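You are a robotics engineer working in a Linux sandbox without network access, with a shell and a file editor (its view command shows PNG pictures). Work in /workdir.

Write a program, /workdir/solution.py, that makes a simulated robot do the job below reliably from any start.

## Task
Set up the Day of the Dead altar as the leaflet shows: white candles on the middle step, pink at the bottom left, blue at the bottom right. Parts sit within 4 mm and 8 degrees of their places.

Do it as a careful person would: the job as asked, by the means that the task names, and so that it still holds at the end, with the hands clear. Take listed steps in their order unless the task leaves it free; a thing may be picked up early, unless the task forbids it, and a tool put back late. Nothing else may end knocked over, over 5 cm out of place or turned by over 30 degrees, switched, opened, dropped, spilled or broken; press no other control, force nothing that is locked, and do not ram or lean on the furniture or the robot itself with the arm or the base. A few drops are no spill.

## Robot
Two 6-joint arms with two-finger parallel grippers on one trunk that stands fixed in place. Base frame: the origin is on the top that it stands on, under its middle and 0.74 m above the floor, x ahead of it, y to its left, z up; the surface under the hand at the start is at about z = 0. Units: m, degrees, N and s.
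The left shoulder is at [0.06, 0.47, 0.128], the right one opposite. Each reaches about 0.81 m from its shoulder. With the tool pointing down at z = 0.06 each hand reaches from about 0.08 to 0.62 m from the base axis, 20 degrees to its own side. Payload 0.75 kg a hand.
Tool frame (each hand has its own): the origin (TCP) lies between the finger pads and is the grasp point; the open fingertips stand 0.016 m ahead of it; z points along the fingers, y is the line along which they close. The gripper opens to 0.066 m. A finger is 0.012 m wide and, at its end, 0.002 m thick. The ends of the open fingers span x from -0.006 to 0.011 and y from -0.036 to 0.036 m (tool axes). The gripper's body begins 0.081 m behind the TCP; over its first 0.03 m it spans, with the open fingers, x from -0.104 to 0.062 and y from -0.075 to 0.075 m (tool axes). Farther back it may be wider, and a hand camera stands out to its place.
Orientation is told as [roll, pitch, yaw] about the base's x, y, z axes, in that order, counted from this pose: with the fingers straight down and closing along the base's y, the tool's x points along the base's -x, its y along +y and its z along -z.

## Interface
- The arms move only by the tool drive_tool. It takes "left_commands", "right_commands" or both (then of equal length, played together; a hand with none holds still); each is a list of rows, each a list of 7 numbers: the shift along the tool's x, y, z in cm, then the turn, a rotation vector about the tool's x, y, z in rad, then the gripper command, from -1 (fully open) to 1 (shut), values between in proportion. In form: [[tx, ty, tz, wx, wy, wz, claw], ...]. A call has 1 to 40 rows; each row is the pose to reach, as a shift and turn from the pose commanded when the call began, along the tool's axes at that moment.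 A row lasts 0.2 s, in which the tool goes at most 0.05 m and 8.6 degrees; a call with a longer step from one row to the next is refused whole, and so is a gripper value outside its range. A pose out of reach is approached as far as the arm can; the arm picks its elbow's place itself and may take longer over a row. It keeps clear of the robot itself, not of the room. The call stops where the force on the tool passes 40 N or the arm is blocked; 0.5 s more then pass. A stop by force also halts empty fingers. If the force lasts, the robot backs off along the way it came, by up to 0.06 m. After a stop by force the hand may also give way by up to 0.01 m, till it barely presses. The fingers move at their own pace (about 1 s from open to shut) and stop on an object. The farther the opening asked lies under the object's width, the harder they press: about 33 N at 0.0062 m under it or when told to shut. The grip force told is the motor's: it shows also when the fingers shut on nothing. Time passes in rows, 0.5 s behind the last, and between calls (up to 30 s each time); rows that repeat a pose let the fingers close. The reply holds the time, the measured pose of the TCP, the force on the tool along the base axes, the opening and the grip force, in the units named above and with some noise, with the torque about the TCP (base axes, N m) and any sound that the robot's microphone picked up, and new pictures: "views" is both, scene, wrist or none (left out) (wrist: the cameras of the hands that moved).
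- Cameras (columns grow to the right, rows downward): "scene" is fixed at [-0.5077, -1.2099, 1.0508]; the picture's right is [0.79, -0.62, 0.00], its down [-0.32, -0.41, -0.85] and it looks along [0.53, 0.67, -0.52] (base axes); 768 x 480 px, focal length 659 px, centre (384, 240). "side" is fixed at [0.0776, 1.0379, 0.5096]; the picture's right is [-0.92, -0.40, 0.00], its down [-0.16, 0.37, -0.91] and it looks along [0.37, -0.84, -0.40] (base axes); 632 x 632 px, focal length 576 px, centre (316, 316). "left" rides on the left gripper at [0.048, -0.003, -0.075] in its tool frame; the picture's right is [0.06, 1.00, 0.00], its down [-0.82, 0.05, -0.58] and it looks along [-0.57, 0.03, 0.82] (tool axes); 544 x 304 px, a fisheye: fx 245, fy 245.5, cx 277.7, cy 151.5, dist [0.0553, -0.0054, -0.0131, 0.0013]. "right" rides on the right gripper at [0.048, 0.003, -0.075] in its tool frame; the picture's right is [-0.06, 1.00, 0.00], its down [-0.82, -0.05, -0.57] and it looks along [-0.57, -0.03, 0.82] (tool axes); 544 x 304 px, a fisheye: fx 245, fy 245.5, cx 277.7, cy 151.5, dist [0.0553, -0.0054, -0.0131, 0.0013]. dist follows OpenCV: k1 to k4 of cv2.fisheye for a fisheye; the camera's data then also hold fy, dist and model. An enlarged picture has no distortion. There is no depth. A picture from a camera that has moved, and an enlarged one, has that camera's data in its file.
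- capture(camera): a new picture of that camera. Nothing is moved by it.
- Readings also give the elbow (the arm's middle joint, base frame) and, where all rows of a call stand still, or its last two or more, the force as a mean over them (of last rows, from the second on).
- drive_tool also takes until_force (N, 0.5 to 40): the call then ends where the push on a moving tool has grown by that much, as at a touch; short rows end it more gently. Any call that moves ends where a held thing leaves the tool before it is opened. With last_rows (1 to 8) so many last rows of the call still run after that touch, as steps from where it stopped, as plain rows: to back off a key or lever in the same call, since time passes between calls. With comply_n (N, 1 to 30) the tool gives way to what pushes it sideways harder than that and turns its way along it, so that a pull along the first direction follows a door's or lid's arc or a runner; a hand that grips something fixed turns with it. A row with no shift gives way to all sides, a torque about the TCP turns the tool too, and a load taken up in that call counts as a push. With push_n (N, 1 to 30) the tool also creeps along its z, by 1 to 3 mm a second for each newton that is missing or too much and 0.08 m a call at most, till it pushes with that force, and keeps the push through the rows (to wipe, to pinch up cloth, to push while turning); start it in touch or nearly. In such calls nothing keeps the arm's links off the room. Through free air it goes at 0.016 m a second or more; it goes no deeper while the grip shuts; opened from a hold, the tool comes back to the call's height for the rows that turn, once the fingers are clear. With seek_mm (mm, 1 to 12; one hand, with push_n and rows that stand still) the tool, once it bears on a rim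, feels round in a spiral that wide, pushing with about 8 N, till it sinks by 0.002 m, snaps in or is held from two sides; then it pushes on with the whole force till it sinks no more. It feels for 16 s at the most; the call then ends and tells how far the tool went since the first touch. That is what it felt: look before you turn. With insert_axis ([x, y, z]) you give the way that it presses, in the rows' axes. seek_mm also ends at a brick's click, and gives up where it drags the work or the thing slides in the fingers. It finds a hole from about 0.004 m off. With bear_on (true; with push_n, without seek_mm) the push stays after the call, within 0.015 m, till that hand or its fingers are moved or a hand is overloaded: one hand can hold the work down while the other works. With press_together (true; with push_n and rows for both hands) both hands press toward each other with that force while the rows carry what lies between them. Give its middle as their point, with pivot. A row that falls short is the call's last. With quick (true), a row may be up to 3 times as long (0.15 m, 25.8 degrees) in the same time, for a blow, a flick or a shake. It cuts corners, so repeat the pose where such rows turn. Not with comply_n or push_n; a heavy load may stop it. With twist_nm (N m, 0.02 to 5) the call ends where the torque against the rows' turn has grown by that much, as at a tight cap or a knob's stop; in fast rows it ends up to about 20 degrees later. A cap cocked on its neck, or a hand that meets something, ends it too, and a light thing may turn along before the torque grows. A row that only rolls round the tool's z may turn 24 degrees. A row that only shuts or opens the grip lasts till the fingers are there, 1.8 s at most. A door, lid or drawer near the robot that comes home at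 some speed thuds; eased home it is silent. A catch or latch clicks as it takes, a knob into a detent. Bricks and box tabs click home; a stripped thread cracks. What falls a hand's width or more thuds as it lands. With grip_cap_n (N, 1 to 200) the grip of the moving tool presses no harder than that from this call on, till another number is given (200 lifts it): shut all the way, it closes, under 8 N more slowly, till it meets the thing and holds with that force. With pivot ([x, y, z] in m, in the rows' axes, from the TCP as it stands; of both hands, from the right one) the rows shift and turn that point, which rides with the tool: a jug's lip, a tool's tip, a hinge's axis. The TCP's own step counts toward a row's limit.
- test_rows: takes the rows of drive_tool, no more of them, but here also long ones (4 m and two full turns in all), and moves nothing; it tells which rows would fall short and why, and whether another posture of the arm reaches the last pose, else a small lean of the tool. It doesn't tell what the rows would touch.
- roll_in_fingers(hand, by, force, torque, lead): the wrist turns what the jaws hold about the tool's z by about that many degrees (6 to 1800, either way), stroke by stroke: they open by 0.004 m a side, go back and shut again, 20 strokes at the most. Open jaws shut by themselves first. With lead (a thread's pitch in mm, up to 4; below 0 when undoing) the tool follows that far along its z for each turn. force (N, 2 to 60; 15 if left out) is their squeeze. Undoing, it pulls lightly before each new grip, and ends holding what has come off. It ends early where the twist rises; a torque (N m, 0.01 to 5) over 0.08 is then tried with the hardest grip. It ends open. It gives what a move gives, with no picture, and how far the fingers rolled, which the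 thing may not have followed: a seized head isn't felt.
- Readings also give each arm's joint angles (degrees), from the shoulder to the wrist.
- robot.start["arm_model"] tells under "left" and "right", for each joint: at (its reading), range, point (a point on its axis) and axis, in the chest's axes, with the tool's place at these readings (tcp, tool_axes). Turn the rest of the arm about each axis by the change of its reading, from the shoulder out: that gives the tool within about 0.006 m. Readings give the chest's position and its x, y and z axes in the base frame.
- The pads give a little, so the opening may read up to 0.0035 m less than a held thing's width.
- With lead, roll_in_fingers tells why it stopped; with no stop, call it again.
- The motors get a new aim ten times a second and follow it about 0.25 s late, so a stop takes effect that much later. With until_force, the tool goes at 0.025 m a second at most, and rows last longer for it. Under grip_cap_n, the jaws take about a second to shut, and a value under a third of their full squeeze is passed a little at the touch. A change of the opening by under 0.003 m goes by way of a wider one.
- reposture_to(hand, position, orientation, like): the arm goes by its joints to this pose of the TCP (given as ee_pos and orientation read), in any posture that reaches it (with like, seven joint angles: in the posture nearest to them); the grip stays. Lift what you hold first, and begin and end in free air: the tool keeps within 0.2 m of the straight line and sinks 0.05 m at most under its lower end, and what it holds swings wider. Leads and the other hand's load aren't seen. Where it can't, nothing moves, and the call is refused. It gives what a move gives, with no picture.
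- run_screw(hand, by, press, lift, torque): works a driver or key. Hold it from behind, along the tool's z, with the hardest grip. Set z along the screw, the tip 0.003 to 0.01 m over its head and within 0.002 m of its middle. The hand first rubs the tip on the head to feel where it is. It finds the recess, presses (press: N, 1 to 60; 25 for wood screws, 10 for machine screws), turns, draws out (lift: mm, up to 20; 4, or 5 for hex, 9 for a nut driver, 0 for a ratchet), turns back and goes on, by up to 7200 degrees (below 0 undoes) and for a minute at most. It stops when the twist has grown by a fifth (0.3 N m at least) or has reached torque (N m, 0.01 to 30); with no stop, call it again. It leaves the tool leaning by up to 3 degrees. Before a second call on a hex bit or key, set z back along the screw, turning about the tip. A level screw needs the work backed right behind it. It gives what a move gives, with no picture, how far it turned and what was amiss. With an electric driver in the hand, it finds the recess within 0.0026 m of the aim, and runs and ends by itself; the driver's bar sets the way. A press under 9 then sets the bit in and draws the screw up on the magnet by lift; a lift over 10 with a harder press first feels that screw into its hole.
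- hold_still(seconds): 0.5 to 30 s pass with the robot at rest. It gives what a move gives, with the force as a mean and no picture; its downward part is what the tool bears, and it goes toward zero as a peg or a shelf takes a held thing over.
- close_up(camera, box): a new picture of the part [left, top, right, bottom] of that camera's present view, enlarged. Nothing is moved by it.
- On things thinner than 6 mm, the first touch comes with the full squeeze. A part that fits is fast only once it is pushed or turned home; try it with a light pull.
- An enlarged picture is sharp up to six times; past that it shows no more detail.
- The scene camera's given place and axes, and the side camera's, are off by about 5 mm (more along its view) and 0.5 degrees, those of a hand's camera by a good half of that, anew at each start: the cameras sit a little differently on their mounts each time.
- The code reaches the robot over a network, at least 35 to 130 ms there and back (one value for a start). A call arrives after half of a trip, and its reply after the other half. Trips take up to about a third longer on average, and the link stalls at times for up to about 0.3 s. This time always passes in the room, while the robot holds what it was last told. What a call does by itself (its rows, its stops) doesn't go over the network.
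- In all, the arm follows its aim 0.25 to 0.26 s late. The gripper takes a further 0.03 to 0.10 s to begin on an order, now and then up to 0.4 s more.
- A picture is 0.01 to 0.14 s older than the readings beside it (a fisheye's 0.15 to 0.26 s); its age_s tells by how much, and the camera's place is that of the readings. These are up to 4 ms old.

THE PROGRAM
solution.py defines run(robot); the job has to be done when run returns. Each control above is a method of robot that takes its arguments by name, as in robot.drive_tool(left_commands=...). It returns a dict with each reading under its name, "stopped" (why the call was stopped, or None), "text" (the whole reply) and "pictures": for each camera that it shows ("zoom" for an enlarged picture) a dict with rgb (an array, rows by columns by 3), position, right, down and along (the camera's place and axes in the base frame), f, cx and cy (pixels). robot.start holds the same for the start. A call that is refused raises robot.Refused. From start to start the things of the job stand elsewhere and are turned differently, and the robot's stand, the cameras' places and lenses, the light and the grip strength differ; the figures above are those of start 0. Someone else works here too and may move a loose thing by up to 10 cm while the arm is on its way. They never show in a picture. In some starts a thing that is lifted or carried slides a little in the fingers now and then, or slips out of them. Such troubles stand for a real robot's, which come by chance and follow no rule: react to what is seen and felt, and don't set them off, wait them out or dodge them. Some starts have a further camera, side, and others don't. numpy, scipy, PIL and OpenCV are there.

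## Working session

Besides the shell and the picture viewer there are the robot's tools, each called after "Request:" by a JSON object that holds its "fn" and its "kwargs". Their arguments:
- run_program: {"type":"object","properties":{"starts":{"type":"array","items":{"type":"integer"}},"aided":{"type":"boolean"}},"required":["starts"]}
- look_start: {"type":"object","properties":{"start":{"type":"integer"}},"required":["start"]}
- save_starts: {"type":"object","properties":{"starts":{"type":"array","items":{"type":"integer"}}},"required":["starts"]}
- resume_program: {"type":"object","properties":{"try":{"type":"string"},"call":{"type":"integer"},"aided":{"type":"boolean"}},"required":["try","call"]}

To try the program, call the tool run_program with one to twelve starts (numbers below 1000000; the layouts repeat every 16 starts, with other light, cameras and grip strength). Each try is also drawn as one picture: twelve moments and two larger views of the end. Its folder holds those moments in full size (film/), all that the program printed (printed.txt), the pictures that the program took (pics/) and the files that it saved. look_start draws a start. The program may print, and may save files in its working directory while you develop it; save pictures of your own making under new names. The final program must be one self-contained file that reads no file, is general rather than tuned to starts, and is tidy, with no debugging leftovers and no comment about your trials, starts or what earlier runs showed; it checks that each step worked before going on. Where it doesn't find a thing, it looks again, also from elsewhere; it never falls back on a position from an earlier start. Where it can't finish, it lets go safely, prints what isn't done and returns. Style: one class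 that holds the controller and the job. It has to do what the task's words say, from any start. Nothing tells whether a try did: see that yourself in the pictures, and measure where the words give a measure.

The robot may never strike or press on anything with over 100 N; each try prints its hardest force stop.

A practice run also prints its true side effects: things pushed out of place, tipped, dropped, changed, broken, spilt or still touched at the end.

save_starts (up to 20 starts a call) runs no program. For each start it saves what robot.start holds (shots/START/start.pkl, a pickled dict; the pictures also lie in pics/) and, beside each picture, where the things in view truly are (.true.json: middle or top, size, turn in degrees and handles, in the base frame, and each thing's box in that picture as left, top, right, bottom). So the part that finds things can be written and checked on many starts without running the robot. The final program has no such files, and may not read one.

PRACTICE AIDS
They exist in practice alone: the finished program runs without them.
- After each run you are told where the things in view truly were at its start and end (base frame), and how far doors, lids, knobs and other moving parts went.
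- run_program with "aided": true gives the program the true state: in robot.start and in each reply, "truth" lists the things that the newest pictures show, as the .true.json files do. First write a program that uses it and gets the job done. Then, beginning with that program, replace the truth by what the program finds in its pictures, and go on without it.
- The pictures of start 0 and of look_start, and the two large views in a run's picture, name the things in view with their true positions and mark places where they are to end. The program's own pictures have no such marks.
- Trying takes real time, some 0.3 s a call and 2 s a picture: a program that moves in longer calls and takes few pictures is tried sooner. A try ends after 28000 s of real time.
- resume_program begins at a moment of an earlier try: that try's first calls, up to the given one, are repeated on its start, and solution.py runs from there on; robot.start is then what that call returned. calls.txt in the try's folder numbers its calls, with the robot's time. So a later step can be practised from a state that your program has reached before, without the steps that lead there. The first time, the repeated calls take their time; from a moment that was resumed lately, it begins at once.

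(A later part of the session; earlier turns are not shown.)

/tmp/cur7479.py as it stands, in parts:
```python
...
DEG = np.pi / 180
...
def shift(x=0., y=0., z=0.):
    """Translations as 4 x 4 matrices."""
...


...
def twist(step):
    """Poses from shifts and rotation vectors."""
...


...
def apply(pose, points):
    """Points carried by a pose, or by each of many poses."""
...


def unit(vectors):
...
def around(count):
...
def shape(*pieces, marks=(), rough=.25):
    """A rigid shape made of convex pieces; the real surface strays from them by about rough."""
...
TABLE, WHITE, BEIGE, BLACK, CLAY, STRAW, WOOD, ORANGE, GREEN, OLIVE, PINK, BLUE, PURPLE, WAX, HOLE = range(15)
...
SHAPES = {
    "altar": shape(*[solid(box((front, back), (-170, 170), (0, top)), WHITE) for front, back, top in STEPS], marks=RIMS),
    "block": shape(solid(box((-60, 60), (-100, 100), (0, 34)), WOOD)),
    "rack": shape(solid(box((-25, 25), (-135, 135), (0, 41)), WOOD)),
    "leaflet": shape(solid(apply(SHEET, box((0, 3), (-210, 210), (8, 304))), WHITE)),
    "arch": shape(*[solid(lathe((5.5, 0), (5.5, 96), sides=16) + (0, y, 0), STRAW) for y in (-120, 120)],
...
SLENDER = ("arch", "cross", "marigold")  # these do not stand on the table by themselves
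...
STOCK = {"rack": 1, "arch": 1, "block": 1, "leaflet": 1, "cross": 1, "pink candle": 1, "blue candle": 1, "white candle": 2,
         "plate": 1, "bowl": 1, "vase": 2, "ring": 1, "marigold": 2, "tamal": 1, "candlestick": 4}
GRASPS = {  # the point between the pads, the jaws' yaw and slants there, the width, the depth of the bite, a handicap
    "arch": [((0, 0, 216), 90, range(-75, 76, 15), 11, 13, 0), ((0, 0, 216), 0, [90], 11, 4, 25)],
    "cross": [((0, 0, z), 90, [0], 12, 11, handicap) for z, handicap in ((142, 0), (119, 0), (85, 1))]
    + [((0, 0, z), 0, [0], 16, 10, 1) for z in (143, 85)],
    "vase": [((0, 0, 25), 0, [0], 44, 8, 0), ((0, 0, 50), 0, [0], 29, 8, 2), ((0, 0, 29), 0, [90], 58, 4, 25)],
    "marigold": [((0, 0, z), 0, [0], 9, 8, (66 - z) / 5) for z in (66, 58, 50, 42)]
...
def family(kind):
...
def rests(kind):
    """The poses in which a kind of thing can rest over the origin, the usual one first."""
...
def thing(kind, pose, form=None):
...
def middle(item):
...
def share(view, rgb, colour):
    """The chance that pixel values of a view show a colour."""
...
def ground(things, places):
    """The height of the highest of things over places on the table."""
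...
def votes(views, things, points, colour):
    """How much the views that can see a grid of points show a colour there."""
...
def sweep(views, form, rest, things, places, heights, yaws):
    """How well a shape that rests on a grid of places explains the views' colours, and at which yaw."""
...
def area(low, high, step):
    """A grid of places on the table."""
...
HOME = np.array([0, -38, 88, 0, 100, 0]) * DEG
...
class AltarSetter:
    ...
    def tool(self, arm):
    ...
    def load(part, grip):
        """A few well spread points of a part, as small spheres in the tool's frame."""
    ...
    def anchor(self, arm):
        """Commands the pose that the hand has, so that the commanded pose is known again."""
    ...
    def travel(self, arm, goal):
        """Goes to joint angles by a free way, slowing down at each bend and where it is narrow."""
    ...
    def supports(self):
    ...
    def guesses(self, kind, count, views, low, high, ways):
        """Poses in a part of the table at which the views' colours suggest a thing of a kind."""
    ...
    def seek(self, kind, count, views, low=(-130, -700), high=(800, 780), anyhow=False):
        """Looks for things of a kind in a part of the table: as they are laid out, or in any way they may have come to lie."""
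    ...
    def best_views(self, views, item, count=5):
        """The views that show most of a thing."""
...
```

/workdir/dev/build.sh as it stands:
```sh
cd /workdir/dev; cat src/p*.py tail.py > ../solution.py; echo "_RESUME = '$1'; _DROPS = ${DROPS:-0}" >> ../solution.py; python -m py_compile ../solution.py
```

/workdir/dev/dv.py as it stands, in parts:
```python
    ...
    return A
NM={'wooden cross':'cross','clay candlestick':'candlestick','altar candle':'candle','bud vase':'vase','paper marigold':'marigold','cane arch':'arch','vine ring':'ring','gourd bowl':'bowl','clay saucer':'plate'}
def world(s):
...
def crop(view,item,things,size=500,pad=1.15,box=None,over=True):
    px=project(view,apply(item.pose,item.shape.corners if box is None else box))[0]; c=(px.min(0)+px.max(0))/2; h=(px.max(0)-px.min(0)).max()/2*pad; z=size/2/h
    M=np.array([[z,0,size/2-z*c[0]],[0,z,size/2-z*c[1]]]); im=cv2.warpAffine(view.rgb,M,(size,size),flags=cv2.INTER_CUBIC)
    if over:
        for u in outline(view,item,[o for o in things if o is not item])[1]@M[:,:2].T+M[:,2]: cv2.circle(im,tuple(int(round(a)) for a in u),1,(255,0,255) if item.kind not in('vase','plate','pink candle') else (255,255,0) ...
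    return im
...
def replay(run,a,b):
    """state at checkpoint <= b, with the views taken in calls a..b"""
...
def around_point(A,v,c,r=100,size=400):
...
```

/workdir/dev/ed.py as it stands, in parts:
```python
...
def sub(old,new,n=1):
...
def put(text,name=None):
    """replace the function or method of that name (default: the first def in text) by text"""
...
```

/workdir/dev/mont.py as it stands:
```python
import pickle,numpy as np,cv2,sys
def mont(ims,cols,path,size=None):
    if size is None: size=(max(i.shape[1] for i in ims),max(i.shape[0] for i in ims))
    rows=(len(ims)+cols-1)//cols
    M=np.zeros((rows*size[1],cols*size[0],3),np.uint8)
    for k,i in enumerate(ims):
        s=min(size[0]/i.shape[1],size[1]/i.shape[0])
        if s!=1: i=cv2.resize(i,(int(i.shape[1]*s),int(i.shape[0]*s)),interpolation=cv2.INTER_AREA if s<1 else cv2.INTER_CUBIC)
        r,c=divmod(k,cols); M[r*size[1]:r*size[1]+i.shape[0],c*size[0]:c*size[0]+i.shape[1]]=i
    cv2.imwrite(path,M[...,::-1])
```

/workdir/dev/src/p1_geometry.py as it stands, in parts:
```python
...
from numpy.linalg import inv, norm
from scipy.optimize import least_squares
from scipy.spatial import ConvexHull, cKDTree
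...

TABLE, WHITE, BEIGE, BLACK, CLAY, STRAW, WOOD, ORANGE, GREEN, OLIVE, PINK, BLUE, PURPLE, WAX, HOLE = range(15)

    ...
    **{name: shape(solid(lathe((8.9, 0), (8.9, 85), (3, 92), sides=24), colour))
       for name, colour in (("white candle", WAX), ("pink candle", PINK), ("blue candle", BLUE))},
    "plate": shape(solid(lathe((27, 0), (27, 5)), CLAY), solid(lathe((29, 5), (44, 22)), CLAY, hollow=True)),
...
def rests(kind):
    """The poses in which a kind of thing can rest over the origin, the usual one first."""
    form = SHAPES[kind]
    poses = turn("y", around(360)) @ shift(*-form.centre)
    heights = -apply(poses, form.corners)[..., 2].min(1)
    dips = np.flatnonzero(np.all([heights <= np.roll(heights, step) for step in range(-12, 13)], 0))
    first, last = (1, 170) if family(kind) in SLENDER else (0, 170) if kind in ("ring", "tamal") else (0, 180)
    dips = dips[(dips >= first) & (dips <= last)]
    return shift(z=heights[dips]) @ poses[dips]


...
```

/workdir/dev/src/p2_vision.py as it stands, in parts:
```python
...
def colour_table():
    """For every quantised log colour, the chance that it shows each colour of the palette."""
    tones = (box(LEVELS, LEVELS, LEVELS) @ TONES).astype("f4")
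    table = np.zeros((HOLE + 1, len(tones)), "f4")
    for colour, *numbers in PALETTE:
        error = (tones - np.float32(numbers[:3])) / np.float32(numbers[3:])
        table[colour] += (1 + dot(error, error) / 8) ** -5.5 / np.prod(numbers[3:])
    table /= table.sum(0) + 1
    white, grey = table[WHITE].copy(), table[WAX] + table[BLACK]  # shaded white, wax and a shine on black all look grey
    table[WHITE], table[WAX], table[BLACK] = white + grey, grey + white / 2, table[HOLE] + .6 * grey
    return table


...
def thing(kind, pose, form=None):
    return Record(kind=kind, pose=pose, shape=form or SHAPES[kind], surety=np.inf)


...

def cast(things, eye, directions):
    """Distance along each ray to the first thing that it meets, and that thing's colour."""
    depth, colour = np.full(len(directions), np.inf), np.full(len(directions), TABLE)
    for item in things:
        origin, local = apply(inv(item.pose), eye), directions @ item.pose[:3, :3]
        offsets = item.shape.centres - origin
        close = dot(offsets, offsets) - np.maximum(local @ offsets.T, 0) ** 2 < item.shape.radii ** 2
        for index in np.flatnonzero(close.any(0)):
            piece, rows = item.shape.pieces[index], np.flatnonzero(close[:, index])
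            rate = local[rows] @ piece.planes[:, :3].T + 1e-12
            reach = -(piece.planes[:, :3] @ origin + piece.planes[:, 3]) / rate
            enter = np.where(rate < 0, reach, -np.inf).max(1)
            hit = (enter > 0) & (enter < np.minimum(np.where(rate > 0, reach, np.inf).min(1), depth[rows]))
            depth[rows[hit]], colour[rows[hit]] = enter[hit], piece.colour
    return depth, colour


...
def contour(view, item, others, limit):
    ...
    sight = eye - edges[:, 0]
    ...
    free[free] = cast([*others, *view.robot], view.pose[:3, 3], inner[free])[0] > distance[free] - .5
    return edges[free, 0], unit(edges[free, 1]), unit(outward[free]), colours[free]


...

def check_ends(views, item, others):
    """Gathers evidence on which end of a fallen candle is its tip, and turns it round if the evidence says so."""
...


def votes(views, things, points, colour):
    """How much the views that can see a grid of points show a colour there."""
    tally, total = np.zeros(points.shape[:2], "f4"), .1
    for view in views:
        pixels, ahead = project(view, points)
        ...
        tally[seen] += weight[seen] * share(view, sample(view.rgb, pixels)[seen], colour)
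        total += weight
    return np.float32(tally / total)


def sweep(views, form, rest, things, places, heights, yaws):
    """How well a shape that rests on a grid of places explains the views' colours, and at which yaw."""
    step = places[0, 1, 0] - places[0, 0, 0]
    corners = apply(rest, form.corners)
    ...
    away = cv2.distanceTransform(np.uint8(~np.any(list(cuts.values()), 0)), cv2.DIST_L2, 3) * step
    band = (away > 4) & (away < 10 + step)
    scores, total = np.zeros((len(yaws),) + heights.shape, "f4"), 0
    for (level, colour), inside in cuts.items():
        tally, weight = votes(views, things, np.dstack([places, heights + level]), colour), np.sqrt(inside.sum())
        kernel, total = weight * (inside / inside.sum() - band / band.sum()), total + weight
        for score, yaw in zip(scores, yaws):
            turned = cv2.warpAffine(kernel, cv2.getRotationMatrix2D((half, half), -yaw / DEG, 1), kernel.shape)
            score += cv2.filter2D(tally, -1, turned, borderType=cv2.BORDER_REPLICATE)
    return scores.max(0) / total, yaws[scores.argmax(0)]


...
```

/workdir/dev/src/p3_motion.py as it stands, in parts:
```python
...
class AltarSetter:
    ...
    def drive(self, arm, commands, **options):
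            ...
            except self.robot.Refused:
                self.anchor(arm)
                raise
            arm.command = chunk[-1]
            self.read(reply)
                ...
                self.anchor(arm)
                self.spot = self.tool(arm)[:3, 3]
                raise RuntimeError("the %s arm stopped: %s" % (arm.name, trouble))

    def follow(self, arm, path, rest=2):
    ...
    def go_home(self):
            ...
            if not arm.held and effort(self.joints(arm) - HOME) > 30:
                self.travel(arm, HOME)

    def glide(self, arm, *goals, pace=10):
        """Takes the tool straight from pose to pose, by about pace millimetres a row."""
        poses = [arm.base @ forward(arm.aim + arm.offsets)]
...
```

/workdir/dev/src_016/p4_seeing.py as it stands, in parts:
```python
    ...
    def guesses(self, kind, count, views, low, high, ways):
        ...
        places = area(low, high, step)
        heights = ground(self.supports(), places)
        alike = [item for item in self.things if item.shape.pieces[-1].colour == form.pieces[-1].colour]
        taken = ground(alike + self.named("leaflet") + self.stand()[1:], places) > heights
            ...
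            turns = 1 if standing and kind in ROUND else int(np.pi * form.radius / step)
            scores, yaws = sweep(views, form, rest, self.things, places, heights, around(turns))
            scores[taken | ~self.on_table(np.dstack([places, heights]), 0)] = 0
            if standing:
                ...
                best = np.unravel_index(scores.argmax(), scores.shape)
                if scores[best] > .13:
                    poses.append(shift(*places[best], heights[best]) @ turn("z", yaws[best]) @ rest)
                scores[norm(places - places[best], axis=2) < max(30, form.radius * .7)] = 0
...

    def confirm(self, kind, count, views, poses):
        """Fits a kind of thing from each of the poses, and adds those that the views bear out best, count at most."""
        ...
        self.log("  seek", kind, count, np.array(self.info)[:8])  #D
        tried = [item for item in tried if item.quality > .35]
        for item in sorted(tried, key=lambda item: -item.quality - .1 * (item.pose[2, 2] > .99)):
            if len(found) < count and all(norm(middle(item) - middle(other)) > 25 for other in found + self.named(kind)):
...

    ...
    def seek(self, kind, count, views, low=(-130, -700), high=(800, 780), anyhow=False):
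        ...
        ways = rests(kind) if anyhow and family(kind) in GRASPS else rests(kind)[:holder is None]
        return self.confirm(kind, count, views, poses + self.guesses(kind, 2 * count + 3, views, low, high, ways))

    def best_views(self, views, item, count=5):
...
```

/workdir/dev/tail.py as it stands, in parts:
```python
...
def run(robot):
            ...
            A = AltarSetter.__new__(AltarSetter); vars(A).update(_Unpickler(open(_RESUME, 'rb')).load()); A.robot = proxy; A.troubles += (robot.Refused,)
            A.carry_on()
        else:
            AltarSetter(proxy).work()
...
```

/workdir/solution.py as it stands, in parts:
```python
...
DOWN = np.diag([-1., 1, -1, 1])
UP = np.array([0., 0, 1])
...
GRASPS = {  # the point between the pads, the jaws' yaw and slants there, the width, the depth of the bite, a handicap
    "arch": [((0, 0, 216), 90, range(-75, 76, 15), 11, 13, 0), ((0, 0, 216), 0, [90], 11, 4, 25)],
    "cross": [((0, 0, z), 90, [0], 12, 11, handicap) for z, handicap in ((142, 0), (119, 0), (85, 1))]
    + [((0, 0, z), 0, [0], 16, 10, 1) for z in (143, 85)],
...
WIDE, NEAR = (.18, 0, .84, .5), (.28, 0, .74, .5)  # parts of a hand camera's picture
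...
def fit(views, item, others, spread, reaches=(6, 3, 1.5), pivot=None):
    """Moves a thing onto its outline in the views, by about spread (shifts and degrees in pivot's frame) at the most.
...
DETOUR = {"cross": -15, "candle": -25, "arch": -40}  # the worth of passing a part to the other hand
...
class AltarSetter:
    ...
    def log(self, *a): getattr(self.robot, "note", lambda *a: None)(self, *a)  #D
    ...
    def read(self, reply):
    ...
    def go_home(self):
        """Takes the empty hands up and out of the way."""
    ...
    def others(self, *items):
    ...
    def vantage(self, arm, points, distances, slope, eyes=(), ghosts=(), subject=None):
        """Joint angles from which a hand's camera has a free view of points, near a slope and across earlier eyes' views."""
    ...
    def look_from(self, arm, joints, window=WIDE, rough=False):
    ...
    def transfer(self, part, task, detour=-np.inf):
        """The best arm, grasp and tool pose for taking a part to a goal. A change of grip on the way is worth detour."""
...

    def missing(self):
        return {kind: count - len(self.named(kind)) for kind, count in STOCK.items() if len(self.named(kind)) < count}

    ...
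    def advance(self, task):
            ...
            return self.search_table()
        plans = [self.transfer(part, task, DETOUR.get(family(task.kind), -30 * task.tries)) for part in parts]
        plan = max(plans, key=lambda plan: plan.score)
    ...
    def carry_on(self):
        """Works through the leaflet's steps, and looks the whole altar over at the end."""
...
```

View /tmp/a.png

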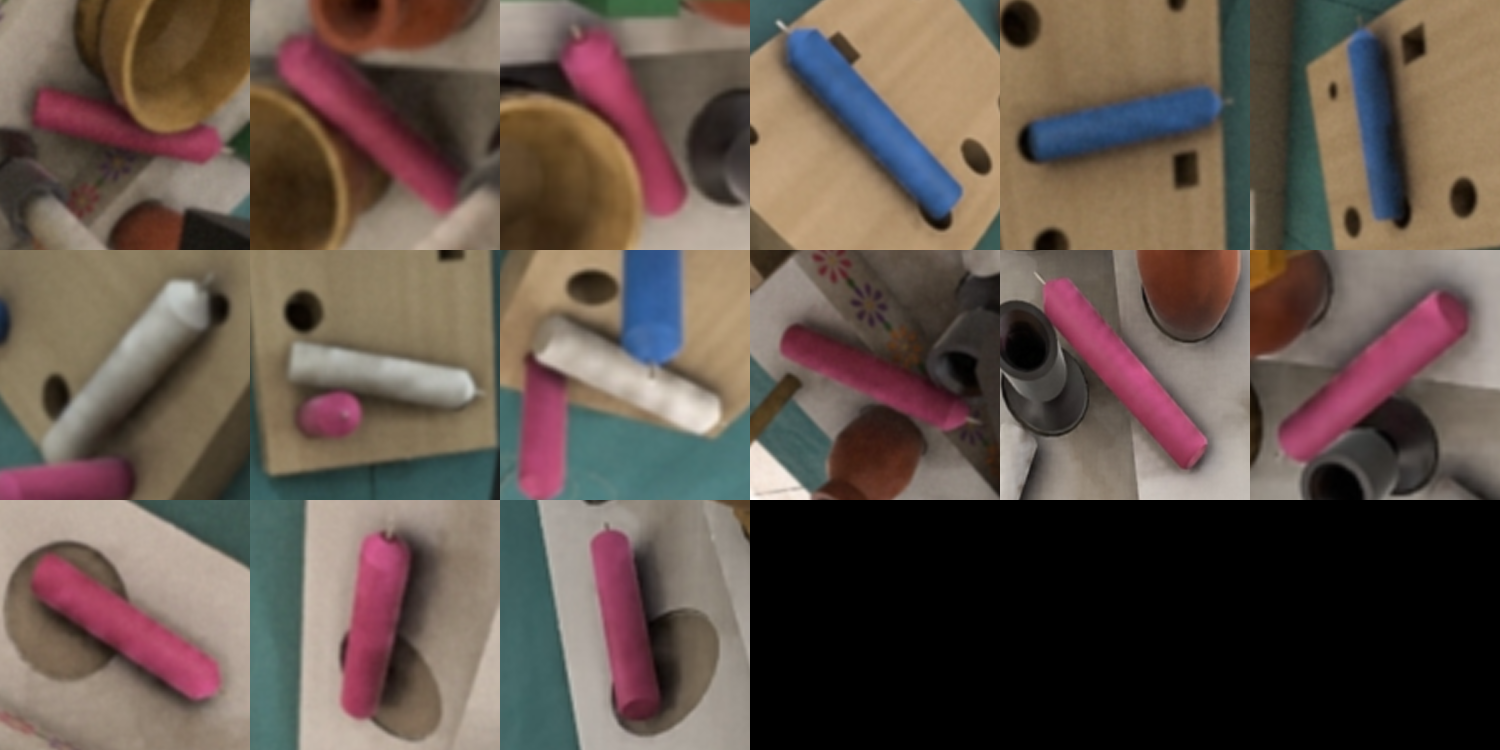

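```bash
cd /workdir/dev; cat > /tmp/e.py <<'EOF'
from ed import *
sub('''    first, last = (1, 170) if family(kind) in SLENDER else (0, 170) if kind in ("ring", "tamal") else (0, 180)
    dips = dips[(dips >= first) & (dips <= last)]
''','''    dips = dips[dips <= (170 if kind in ("ring", "tamal") else 180)]
''')
put('',name='check_ends')
sub(', surety=np.inf)',')')
sub('''                self.anchor(arm)
                self.spot = self.tool(arm)[:3, 3]
''','''                self.spot = self.tool(arm)[:3, 3]
                self.anchor(arm)
''')
sub('''                self.travel(arm, HOME)

    def glide''','''                self.travel(arm, HOME)
                self.anchor(arm)

    def glide''')
sub('''def votes(views, things, points, colour):
    """How much the views that can see a grid of points show a colour there."""
    tally, total = np.zeros(points.shape[:2], "f4"), .1
''','''def votes(views, things, points, colour, doubt=.1):
    """How much the views that can see a grid of points show a colour there."""
    tally, total = np.zeros(points.shape[:2], "f4"), doubt
''')
sub('''    def confirm(self''','''    def tumbles(self, kind, views, low, high):
        """Poses of any slant, as of a part that leans on others, at which its colours fill space in the views."""
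        form, step = SHAPES[kind], 5
        places, gaps, seeds = area(low, high, step), {}, []
        points = np.vstack([piece.skin for piece in form.pieces]) - form.centre
        colours = np.concatenate([[piece.colour] * len(piece.skin) for piece in form.pieces])
        points, colours = points[::len(points) // 50], colours[::len(points) // 50]
        for colour in set(colours):
            filled = np.dstack([votes(views, self.things, np.insert(places, 2, z, 2), colour, 1.5).T > .45 for z in range(0, 220, step)])
            gaps[colour] = np.minimum(ndimage.distance_transform_edt(~filled), 5)
            seeds += list(np.argwhere(filled) * step)
        if not seeds:
            return []

        def misfit(poses):
            cells = np.moveaxis(apply(poses, points), -1, 0) / step
            return sum(ndimage.map_coordinates(gap, cells[..., colours == colour], order=1, cval=5).sum(-1) for colour, gap in gaps.items())

        poses = twist(np.c_[self.random.choice(seeds, 50000), Rotation.random(50000, self.random).as_rotvec()])
        poses = poses @ shift(*-self.random.choice(points, len(poses)).T)
        poses = poses[misfit(poses).argsort()[:500]]
        for size in np.linspace(12, 2, 100):
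            moved = poses @ twist(self.random.normal(0, size, (len(poses), 6)) / np.repeat([1, form.radius], 3))
            poses = np.where((misfit(moved) < misfit(poses))[:, None, None], moved, poses)
        poses = poses[misfit(poses).argsort()]
        novel = ~np.triu(cdist(*[apply(poses, points).reshape(len(poses), -1)] * 2) < 150, 1).any(0)
        self.info = misfit(poses[novel][:8]) / len(points), len(seeds)  #D
        return list(poses[novel][:8] @ shift(*-form.centre))

    def confirm(self''')
sub('from scipy.optimize import','from scipy import ndimage\nfrom scipy.optimize import')
EOF
python - < /tmp/e.py; cat > /tmp/t.py <<'EOF'
from dv import *
for k in STOCK:
    if family(k) in GRASPS: print(k,(np.arccos(rests(k)[:,2,2])/DEG).round())
ims=[]
for run,a,b,kind,c in [('018_55',66,76,'arch',(550,167)),('017_39',95,135,'arch',(500,50)),('018_48',230,240,'marigold',(501,-463)),('018_48',635,675,'pink candle',(393,32)),('018_53',353,363,'white candle',(289,-39))]:
    A,V=replay(run,a,b); c=np.array(c); A.things=[t for t in A.things if not (t.kind==kind and (norm(middle(t)[:2]-c)<60 or kind=='arch' or abs(t.pose[2,2])<.9 and 'candle' in kind))]
    t=time.time(); P=A.tumbles(kind,V,c-260,c+260); print(run,kind,len(V),'%.1fs'%(time.time()-t),A.info)
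    for p in P[:4]: print('    ',apply(p,SHAPES[kind].centre).round(),p[:3,2])
    F=A.confirm(kind,1,V,P); print('  ->',[(middle(f).round(),f.pose[:3,2],f.quality) for f in F],np.array(A.info))
    it=F[0] if F else thing(kind,P[0]) if P else None
    if it: ims+=([crop(v,it,A.things,300,1.3) for v in A.best_views(V,it,2)]+[np.zeros((300,300,3),'u1')]*2)[:2]
mont(ims,4,'/tmp/a.png')
EOF
python - < /tmp/t.py
```

```text
arch [89.]
cross [90.]
pink candle [ 0. 90.]
blue candle [ 0. 90.]
white candle [ 0. 90.]
plate [  0. 180.]
bowl [  0. 180.]
vase [  0. 102. 180.]
ring [0.]
marigold [ 80. 180.]
tamal [ 0. 90.]
candlestick [  0.  98. 180.]
018_55 arch 3 1.1s (array([1.12, 1.31, 2.13, 2.2 , 2.35, 2.43, 2.44, 2.67]), 988)
     [258. 261.  66.] [0.76 0.27 0.59]
     [259. 259.  64.] [0.78 0.27 0.57]
     [255. 270.  65.] [0.53 0.65 0.55]
     [261. 251.  62.] [ 0.81 -0.15  0.57]
  -> [] [-0.37 -0.49 -0.53 -0.54 -0.55 -0.61 -0.62 -0.64]
017_39 arch 18 2.9s (array([0.84, 0.89, 2.11, 2.16, 2.18, 2.2 , 2.22, 2.54]), 1305)
     [333. 198.  64.] [-0.85 -0.12  0.51]
     [336. 198.  68.] [-0.86 -0.14  0.49]
     [339. 185.  67.] [-0.74 -0.55  0.39]
     [338. 188.  62.] [-0.73 -0.52  0.44]
  -> [] [-0.64 -0.74 -0.74 -0.75 -0.75 -0.75 -0.75 -0.75]
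018_48 marigold 3 1.0s (array([0.62, 2.17, 2.18, 2.24, 2.25, 2.26, 2.31, 2.31]), 196)
     [263. 260.  54.] [-0.05 -0.02 -1.  ]
     [282. 263.  50.] [-0.52 -0.18 -0.83]
     [239. 287.  25.] [ 0.64 -0.74 -0.2 ]
     [263. 228.   3.] [-0.    0.9   0.44]
  -> [] [0. 0. 0. 0. 0. 0. 0. 0.]
018_48 pink candle 17 2.2s (array([0.28, 0.34]), 330)
     [258. 258.  87.] [-0.76 -0.5  -0.41]
     [262. 263.  91.] [0.76 0.46 0.47]
  -> [] [-0.75 -0.75]
018_53 white candle 3 1.2s (array([0.52, 0.59, 0.64, 0.66, 0.66, 0.69, 0.69, 0.7 ]), 1726)
     [253. 331. 193.] [ 0.45 -0.84 -0.31]
     [234. 352. 198.] [-0.46  0.86  0.22]
     [234. 324.  67.] [-0.02 -0.78 -0.62]
     [231. 333. 193.] [-0.43 -0.86 -0.29]
  -> [] [0. 0. 0. 0. 0. 0. 0. 0.]
```

```bash
cd /workdir/dev; cat > /tmp/e.py <<'EOF'
from ed import *
sub('return list(poses[novel][:8] @ shift(*-form.centre))','return list(shift(*low) @ poses[novel][:8] @ shift(*-form.centre))')
EOF
python - < /tmp/e.py; sed -i '/for p in P\[:4\]/d' /tmp/t.py; python - < /tmp/t.py
```

```text
arch [89.]
cross [90.]
pink candle [ 0. 90.]
blue candle [ 0. 90.]
white candle [ 0. 90.]
plate [  0. 180.]
bowl [  0. 180.]
vase [  0. 102. 180.]
ring [0.]
marigold [ 80. 180.]
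tamal [ 0. 90.]
candlestick [  0.  98. 180.]
018_55 arch 3 2.2s (array([1.12, 1.31, 2.13, 2.2 , 2.35, 2.43, 2.44, 2.67]), 988)
  -> [(array([550., 168.,  66.]), array([0.77, 0.29, 0.56]), np.float64(0.646795827123696))] [0.65 0.65 0.64 0.64 0.21 0.19 0.18 0.14]
017_39 arch 18 5.3s (array([0.84, 0.89, 2.11, 2.16, 2.18, 2.2 , 2.22, 2.54]), 1305)
  -> [(array([574., -13.,  64.]), array([-0.86, -0.14,  0.48]), np.float64(0.7011214041930766))] [0.7  0.7  0.69 0.62 0.17 0.13 0.12 0.12]
018_48 marigold 3 1.3s (array([0.62, 2.17, 2.18, 2.24, 2.25, 2.26, 2.31, 2.31]), 196)
  -> [(array([ 504., -463.,   55.]), array([-0., -0., -1.]), np.float64(0.8915401301518439))] [0.89 0.89 0.42 0.42 0.37 0.24 0.16 0.11]
018_48 pink candle 17 2.1s (array([0.28, 0.34]), 330)
  -> [(array([393.,  33.,  90.]), array([0.74, 0.49, 0.45]), np.float64(0.861671469740634))] [0.86 0.72]
018_53 white candle 3 1.1s (array([0.52, 0.59, 0.64, 0.66, 0.66, 0.69, 0.69, 0.7 ]), 1726)
  -> [(array([302.,  35., 190.]), array([ 0.44, -0.85, -0.27]), np.float64(0.5287356321839081))] [0.53 0.41 0.35 0.35 0.34 0.32 0.3  0.29]
```

View /tmp/a.png

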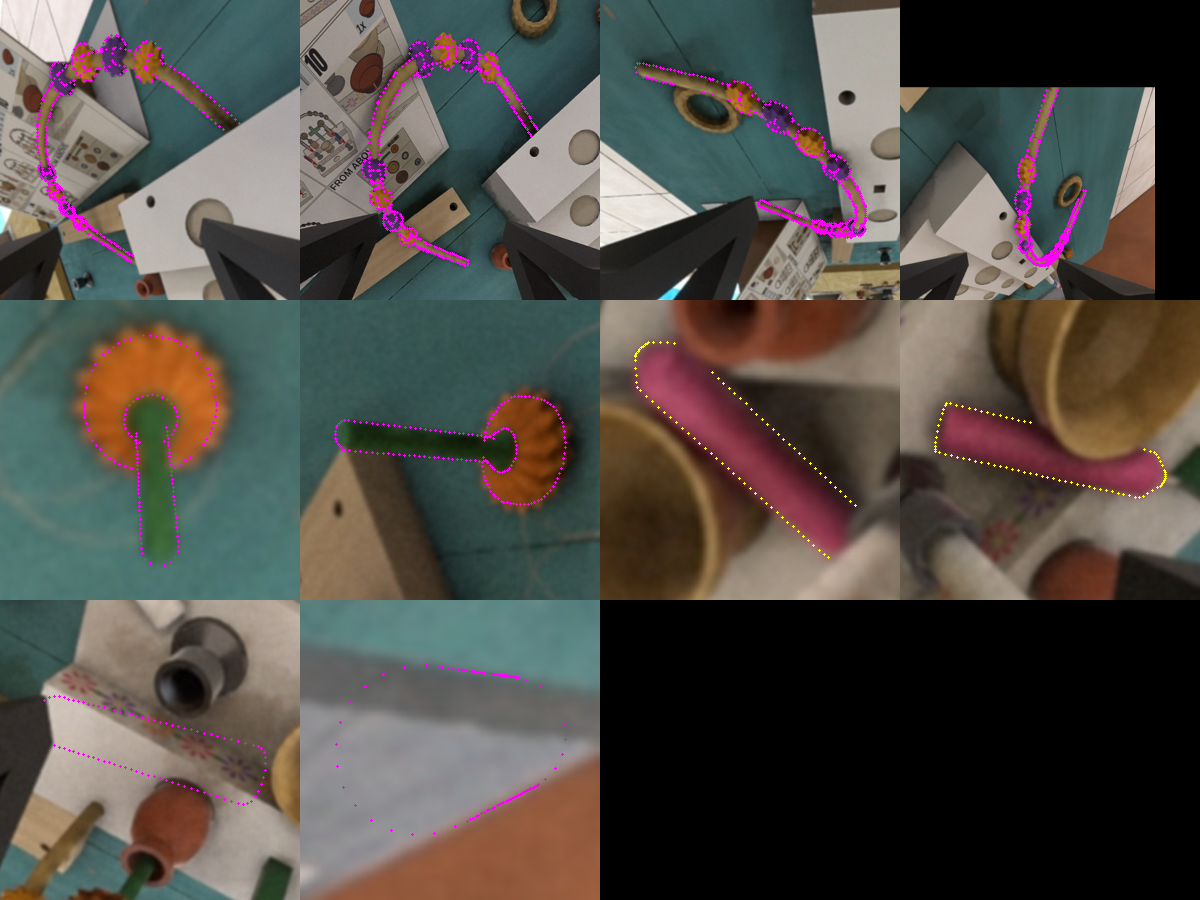

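```bash
cd /workdir/dev; cat > /tmp/t.py <<'EOF'
from dv import *
A,V=replay('018_53',353,363); c=np.array([289,-39,71.]); A.things=[t for t in A.things if not(t.kind=='white candle' and abs(t.pose[2,2])<.9)]
ims=[around_point(A,v,c,90,380) for v in V]
for v in V:
    w=Record(**{**vars(v),'rgb':np.uint8(255*np.clip(share(v,v.rgb,WAX),0,1))[...,None].repeat(3,2)}); ims.append(around_point(A,w,c,90,380))
mont(ims,3,'/tmp/a.png')
EOF
python - < /tmp/t.py
```

```text
(no output)
```

View /tmp/a.png

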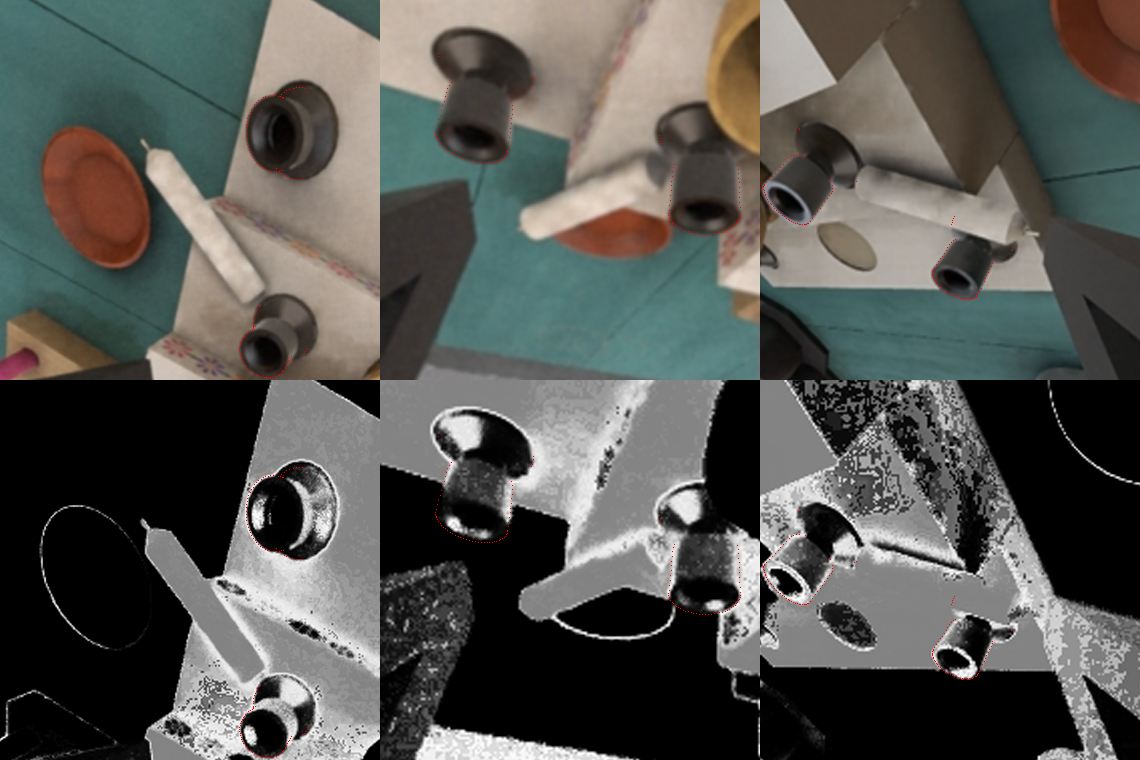

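```bash
cd /workdir/dev; cat > /tmp/e.py <<'EOF'
from ed import *
sub('PURPLE, WAX, HOLE = range(15)','PURPLE, WAX, HOLE, LIT = range(16)')
sub('np.zeros((HOLE + 1, len(tones))','np.zeros((LIT + 1, len(tones))')
sub('''table[HOLE] + .6 * grey
''','''table[HOLE] + .6 * grey
    table[LIT] = (table[WHITE] + table[BEIGE] / 2) * np.clip(1 + 1.5 * tones[:, 0], .3, 1.2)
''')
sub('''def cast(things''','''def lighted(colour, pose):
    """How a colour looks on a thing in a pose: standing wax is darker than the altar, fallen wax lighter than its shadow."""
    return colour + (LIT - WAX) * (colour == WAX) * (abs(pose[2, 2]) < .7)


def cast(things''')
sub('unit(outward[free]), colours[free]','unit(outward[free]), lighted(colours[free], item.pose)')
sub('''        tally, weight = votes(views, things, np.dstack([places, heights + level]), colour), np.sqrt(inside.sum())
''','''        tally, weight = votes(views, things, np.dstack([places, heights + level]), lighted(colour, rest)), np.sqrt(inside.sum())
''')
sub('''        tried = [item for item in tried if item.quality > .35]
''','''        tried = [item for item in tried if item.quality > .35 and self.lies_still(item)]
        self.tried = tried  #D
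''')
sub('''    def confirm(self''','''    def lies_still(self, item):
        """Whether a thing stands, or else rests on something without being sunk in it."""
        skin = apply(item.pose, item.shape.skin)
        sunk, borne = [skin[:, 2] < ground(things, skin[:, :2]) + gap for things, gap in ((self.supports(), -4), (self.things, 6))]
        return item.pose[2, 2] > .99 or (borne.any() and sunk.mean() < .1)

    def confirm(self''')
sub('''        return self.confirm(kind, count, views, poses + self.guesses(kind, 2 * count + 3, views, low, high, ways))
''','''        poses += self.tumbles(kind, views, low, high) if anyhow and family(kind) in GRASPS else []
        return self.confirm(kind, count, views, poses + self.guesses(kind, 2 * count + 3, views, low, high, ways))
''')
EOF
python - < /tmp/e.py; cat > /tmp/t.py <<'EOF'
from dv import *
ims=[]
for run,a,b,kind,c in [('018_53',353,363,'white candle',(289,-39)),('018_53',409,450,'white candle',(289,-39)),('018_51',477,487,'white candle',(405,-243))]:
    A,V=replay(run,a,b); c=np.array(c); A.things=[t for t in A.things if not (t.kind==kind and (abs(t.pose[2,2])<.9))]
    t=time.time(); P=A.guesses(kind,8,V,c-260,c+260,rests(kind)[1:]); print([apply(p,SHAPES[kind].centre).round().tolist() for p in P])
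    F=A.seek(kind,1,V,c-260,c+260,True); print(run,len(V),'%.1fs'%(time.time()-t))
    for f in sorted(A.tried,key=lambda f:-f.quality)[:6]: print('  ->',middle(f).round(),f.pose[:3,2],round(f.quality,2))
    if F: ims+=([crop(v,F[0],A.things,300,1.3) for v in A.best_views(V,F[0],3)]+[np.zeros((300,300,3),'u1')]*3)[:3]
mont(ims,3,'/tmp/a.png')
EOF
python - < /tmp/t.py
```

```text
[[435.0, 166.0, 103.0], [292.0, 219.0, 71.0], [382.0, -2.0, 103.0], [194.0, 6.0, 39.0], [382.0, 124.0, 103.0], [435.0, 132.0, 103.0], [222.0, -33.0, 39.0], [435.0, 202.0, 103.0]]
018_53 3 5.5s
  -> [304. -10.  72.] [-0.47 -0.88 -0.  ] 0.59
  -> [391. 224. 140.] [-0.  0.  1.] 0.47
[[410.0, -40.0, 103.0], [194.0, -2.0, 39.0], [382.0, 118.0, 103.0], [442.0, 166.0, 103.0], [190.0, 107.0, 39.0], [194.0, 72.0, 39.0], [421.0, -8.0, 103.0], [376.0, -40.0, 103.0]]
018_53 17 10.1s
  -> [277.  -7.  99.] [-0.74 -0.12  0.66] 0.36
[[414.0, -244.0, 43.0], [414.0, -38.0, 103.0], [306.0, -38.0, 71.0], [446.0, -254.0, 43.0], [383.0, -2.0, 103.0], [383.0, -234.0, 43.0], [201.0, -30.0, 39.0], [232.0, 15.0, 39.0]]
018_51 3 5.6s
  -> [ 411. -244.   44.] [ 0.98 -0.21 -0.01] 0.88
  -> [ 435. -249.   44.] [ 0.98 -0.21 -0.01] 0.46
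```

```bash
cd /workdir/dev; cat > /tmp/e.py <<'EOF'
from ed import *
sub('''    band = (away > 4) & (away < 10 + step)
    scores, total = np.zeros((len(yaws),) + heights.shape, "f4"), 0
''','''    band = (away > 4) & (away < 10 + step)
    bands = [band] if rest[2, 2] > .99 else [(away > 0) & (away < 5 + step) & (cells[..., 1] * side > 0) for side in (1, -1)]
    scores, total = np.zeros((len(bands), len(yaws)) + heights.shape, "f4"), 0
''')
sub('''        kernel, total = weight * (inside / inside.sum() - band / band.sum()), total + weight
        for score, yaw in zip(scores, yaws):
            turned = cv2.warpAffine(kernel, cv2.getRotationMatrix2D((half, half), -yaw / DEG, 1), kernel.shape)
            score += cv2.filter2D(tally, -1, turned, borderType=cv2.BORDER_REPLICATE)
    return scores.max(0) / total, yaws[scores.argmax(0)]
''','''        total += weight
        for side, index in np.ndindex(scores.shape[:2]):
            kernel = weight * (inside / inside.sum() - bands[side] / bands[side].sum())
            kernel = cv2.warpAffine(kernel, cv2.getRotationMatrix2D((half, half), -yaws[index] / DEG, 1), kernel.shape)
            scores[side, index] += cv2.filter2D(tally, -1, kernel, borderType=cv2.BORDER_REPLICATE)
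    return scores.min(0).max(0) / total, yaws[scores.min(0).argmax(0)]
''')
sub('''                if scores[best] > .13:
''','''                self.sc = getattr(self, "sc", []) + [scores[best]]  #D
                if scores[best] > (.13 if standing else .05):
''')
EOF
python - < /tmp/e.py; sed -i 's/for p in P\])/for p in P],np.array(A.sc))/' /tmp/t.py; python - < /tmp/t.py
```

```text
[[292.0, 215.0, 71.0], [435.0, 191.0, 103.0], [288.0, 180.0, 71.0], [432.0, 96.0, 103.0], [382.0, -2.0, 103.0], [204.0, -16.0, 39.0], [292.0, -2.0, 71.0], [418.0, -22.0, 103.0]] [0.36 0.29 0.28 0.27 0.25 0.24 0.24 0.23]
018_53 3 5.0s
  -> [304. -10.  72.] [-0.47 -0.88 -0.  ] 0.59
  -> [391. 224. 140.] [-0.  0.  1.] 0.47
  -> [286. 182.  72.] [-0.11 -0.99  0.11] 0.44
[[418.0, -36.0, 103.0], [382.0, 100.0, 103.0], [418.0, 96.0, 103.0], [382.0, 138.0, 103.0], [292.0, 212.0, 71.0], [292.0, -2.0, 71.0], [288.0, 174.0, 71.0], [438.0, 174.0, 103.0]] [0.33 0.23 0.22 0.21 0.21 0.21 0.21 0.21]
018_53 17 9.9s
  -> [277.  -7.  99.] [-0.74 -0.12  0.66] 0.36
[[411.0, -244.0, 43.0], [232.0, 15.0, 39.0], [442.0, -254.0, 43.0], [380.0, -234.0, 43.0], [450.0, 15.0, 103.0], [201.0, -30.0, 39.0], [299.0, -30.0, 71.0], [404.0, -20.0, 103.0]] [0.38 0.3  0.24 0.23 0.22 0.21 0.2  0.19]
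018_51 3 5.5s
  -> [ 410. -244.   44.] [ 0.98 -0.21 -0.01] 0.89
  -> [ 405. -243.   44.] [-0.98  0.21  0.  ] 0.8
  -> [ 429. -248.   44.] [ 0.98 -0.21 -0.01] 0.51
  -> [248.  22.  61.] [ 0.07 -1.    0.03] 0.46
```

```bash
cd /workdir/dev; cat > /tmp/t2.py <<'EOF'
from dv import *
ims=[]
for run,a,b in [('018_53',353,363),('018_53',409,450)]:
    A,V=replay(run,a,b); A.things=[t for t in A.things if not (t.kind=='white candle' and (abs(t.pose[2,2])<.9))]
    P=area((170,-110),(470,290),1.5)
    for z in (67.3,72.7):
        t=votes(V,A.things,np.insert(P,2,z,2),LIT); ims.append(cv2.resize(np.uint8(np.clip(t*210,0,255))[...,None].repeat(3,2),None,fx=1.8,fy=1.8))
    print([ (t['name'],np.round(np.array(t['centre'])*1000)) for n,k,r in lg.load(run,False)[b-3:b] for t in r.get('truth',[]) if 'altar candle' in t['name']])
mont(ims,4,'/tmp/a.png')
EOF
python - < /tmp/t2.py
```

```text
[('altar candle', array([289., -39.,  71.])), ('altar candle', array([326., 214., 127.])), ('altar candle', array([ 492., -193.,   52.])), ('altar candle', array([502., -94.,  52.])), ('altar candle', array([289., -39.,  71.])), ('altar candle', array([326., 214., 127.])), ('altar candle', array([ 492., -193.,   52.])), ('altar candle', array([502., -94.,  52.])), ('altar candle', array([289., -39.,  71.])), ('altar candle', array([326., 214., 127.])), ('altar candle', array([ 492., -193.,   52.])), ('altar candle', array([502., -94.,  52.]))]
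[('altar candle', array([289., -39.,  71.])), ('altar candle', array([326., 214., 127.])), ('altar candle', array([370.,  11., 103.])), ('altar candle', array([502., -94.,  52.])), ('altar candle', array([289., -39.,  71.])), ('altar candle', array([326., 214., 127.])), ('altar candle', array([370.,  11., 103.])), ('altar candle', array([502., -94.,  52.])), ('altar candle', array([289., -39.,  71.])), ('altar candle', array([326., 214., 127.])), ('altar candle', array([370.,  11., 103.])), ('altar candle', array([502., -94.,  52.]))]
```

View /tmp/a.png

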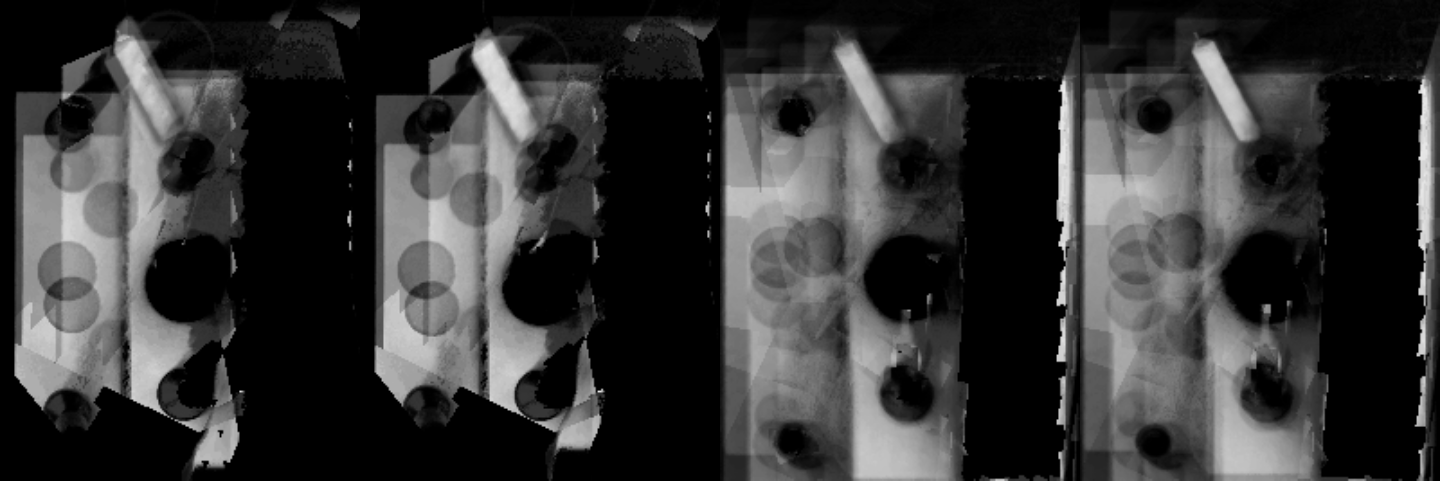

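```bash
cd /workdir/dev; cat > /tmp/e.py <<'EOF'
from ed import *
sub('np.dstack([places, heights + level]), lighted','np.insert(places, 2, heights + level, 2), lighted')
sub('''(len(bands), len(yaws)) + heights.shape''','''(len(bands), len(yaws)) + places.shape[:2]''')
sub('''            scores, yaws = sweep(views, form, rest, self.things, places, heights, around(turns))
''','''            scores, yaws = np.zeros((2,) + heights.shape)
            for height in [heights] if standing else np.unique(heights):
                level = heights == height
                scores[level], yaws[level] = np.array(sweep(views, form, rest, self.things, places, height, around(turns)))[:, level]
''')
sub('''        heights = ground(self.supports(), places)
''','''        heights = ground(self.supports(), places).round()
''')
EOF
python - < /tmp/e.py; python - < /tmp/t.py
```

```text
[[288.0, -40.0, 71.0], [288.0, 219.0, 71.0], [435.0, 191.0, 103.0], [432.0, 96.0, 103.0], [288.0, 184.0, 71.0], [204.0, -12.0, 39.0], [358.0, 219.0, 71.0], [432.0, 138.0, 103.0]] [0.37 0.34 0.29 0.27 0.26 0.24 0.23 0.23]
018_53 3 8.7s
  -> [290. -37.  72.] [-0.47 -0.88 -0.  ] 0.86
  -> [304. -10.  72.] [-0.47 -0.88 -0.  ] 0.59
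  -> [391. 224. 140.] [-0.  0.  1.] 0.47
  -> [286. 182.  72.] [-0.1  -0.99  0.09] 0.44
  -> [281. 198.  88.] [-0.17 -0.93  0.32] 0.43
[[292.0, -33.0, 71.0], [404.0, -36.0, 103.0], [379.0, 160.0, 103.0], [382.0, 107.0, 103.0], [288.0, 202.0, 71.0], [376.0, 219.0, 103.0], [200.0, -12.0, 39.0], [438.0, -40.0, 103.0]] [0.41 0.24 0.24 0.22 0.21 0.19 0.19 0.18]
018_53 17 15.0s
  -> [292. -34.  71.] [0.47 0.88 0.  ] 0.8
  -> [378. 144.  99.] [-0.01  1.   -0.04] 0.44
  -> [277.  -7.  99.] [-0.74 -0.12  0.66] 0.36
[[411.0, -244.0, 43.0], [232.0, 15.0, 39.0], [201.0, -30.0, 39.0], [442.0, -254.0, 43.0], [380.0, -234.0, 43.0], [397.0, -34.0, 103.0], [229.0, -48.0, 39.0], [306.0, -30.0, 71.0]] [0.37 0.3  0.24 0.23 0.22 0.18 0.18 0.17]
018_51 3 7.8s
  -> [ 411. -244.   44.] [ 0.98 -0.21 -0.01] 0.9
  -> [ 405. -243.   44.] [-0.98  0.21  0.01] 0.79
  -> [ 428. -248.   44.] [ 0.98 -0.21 -0.  ] 0.52
  -> [248.  22.  61.] [ 0.07 -1.    0.03] 0.46
```

```bash
cd /workdir/dev; cat > /tmp/e.py <<'EOF'
from ed import *
sub('if item.quality > .35 and self.lies_still(item)]','if item.quality > (.5 if kind == "white candle" else .35) and self.lies_still(item)]')
put('',name='upend')
sub('''    def missing(self):''','''    def find_tip(self, candle):
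        """Looks squarely at a fallen candle, to tell which of its ends is the tip."""
        arm, centre = self.arms[int(middle(candle)[1] < 0)], candle.shape.centre
        ends = apply(candle.pose, np.outer([0, 2], centre))
        self.go_home()
        view = self.look_from(arm, self.vantage(arm, ends, (180, 240, 300, 400), 0, ends[:1], subject=candle), NEAR)
        rivals = [thing(candle.kind, candle.pose @ shift(*centre) @ way @ shift(*slide * UP - centre))
                  for way in (np.eye(4), DOWN) for slide in (0, 5)]
        qualities = [fit([view], item, self.others(candle), (.7, .7, 4, .5, .5, .5), (4, 2, 1), item.pose)[0] for item in rivals]
        self.log("  tip", np.array(qualities), candle.pose[:3, 2], candle.pose[:3, 2] @ unit(middle(candle) - view.pose[:3, 3]), [view], candle)  #D
        candle.pose = rivals[np.argmax(qualities)].pose

    def missing(self):''')
sub('''        plans = [self.transfer(part, task, DETOUR''','''        for part in parts:
            if family(part.kind) == "candle" and part.pose[2, 2] < .9:
                self.find_tip(part)
        plans = [self.transfer(part, task, DETOUR''')
sub('''((0, 0, 216), 0, [90], 11, 4, 25)],''','''((0, 0, 216), 0, [90], 11, 4, 25)]
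    + [((0, 120, 70), yaw, [0], 11, 6, 40) for yaw in (0, 45, 90, 135)],''')
EOF
python - < /tmp/e.py
python - <<'EOF'
s=open('/workdir/dev/tail.py').read()
s=s.replace("            A.carry_on()\n","            exec(_HOOK, {**globals(), 'A': A})\n            A.carry_on()\n")
open('/workdir/dev/tail.py','w').write(s)
open('/workdir/dev/build.sh','w').write('''cd /workdir/dev; cat src/p*.py tail.py > ../solution.py; echo "_RESUME = '$1'; _DROPS = ${DROPS:-0}; _HOOK = '\'\'$2\n\'\'\'" >> ../solution.py; python -m py_compile ../solution.py\n''')
EOF
sh build.sh /workdir/runs/018_start53/state468.pkl '
A.things=[t for t in A.things if not (t.kind=="white candle" and t.pose[2,2]<.9)]
for t in A.tasks: t.tries=0
A.review(np.array([280,30,20.]))
for c in [t for t in A.things if family(t.kind)=="candle" and t.pose[2,2]<.9]:
    for A.whim in (0,1,2,2,3,3): A.find_tip(c)
'; tail -n 9 ../solution.py; ls ../runs/018_start53 | head -5
```

```text
    print('real %.0f cpu %.0f' % (_time.time() - t, _time.process_time()))
_RESUME = '/workdir/runs/018_start53/state468.pkl'; _DROPS = 0; _HOOK = '''
A.things=[t for t in A.things if not (t.kind=="white candle" and t.pose[2,2]<.9)]
for t in A.tasks: t.tries=0
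A.review(np.array([280,30,20.]))
for c in [t for t in A.things if family(t.kind)=="candle" and t.pose[2,2]<.9]:
    for A.whim in (0,1,2,2,3,3): A.find_tip(c)

'''
calls.txt
film
film.png
log.pkl
notes.txt
```

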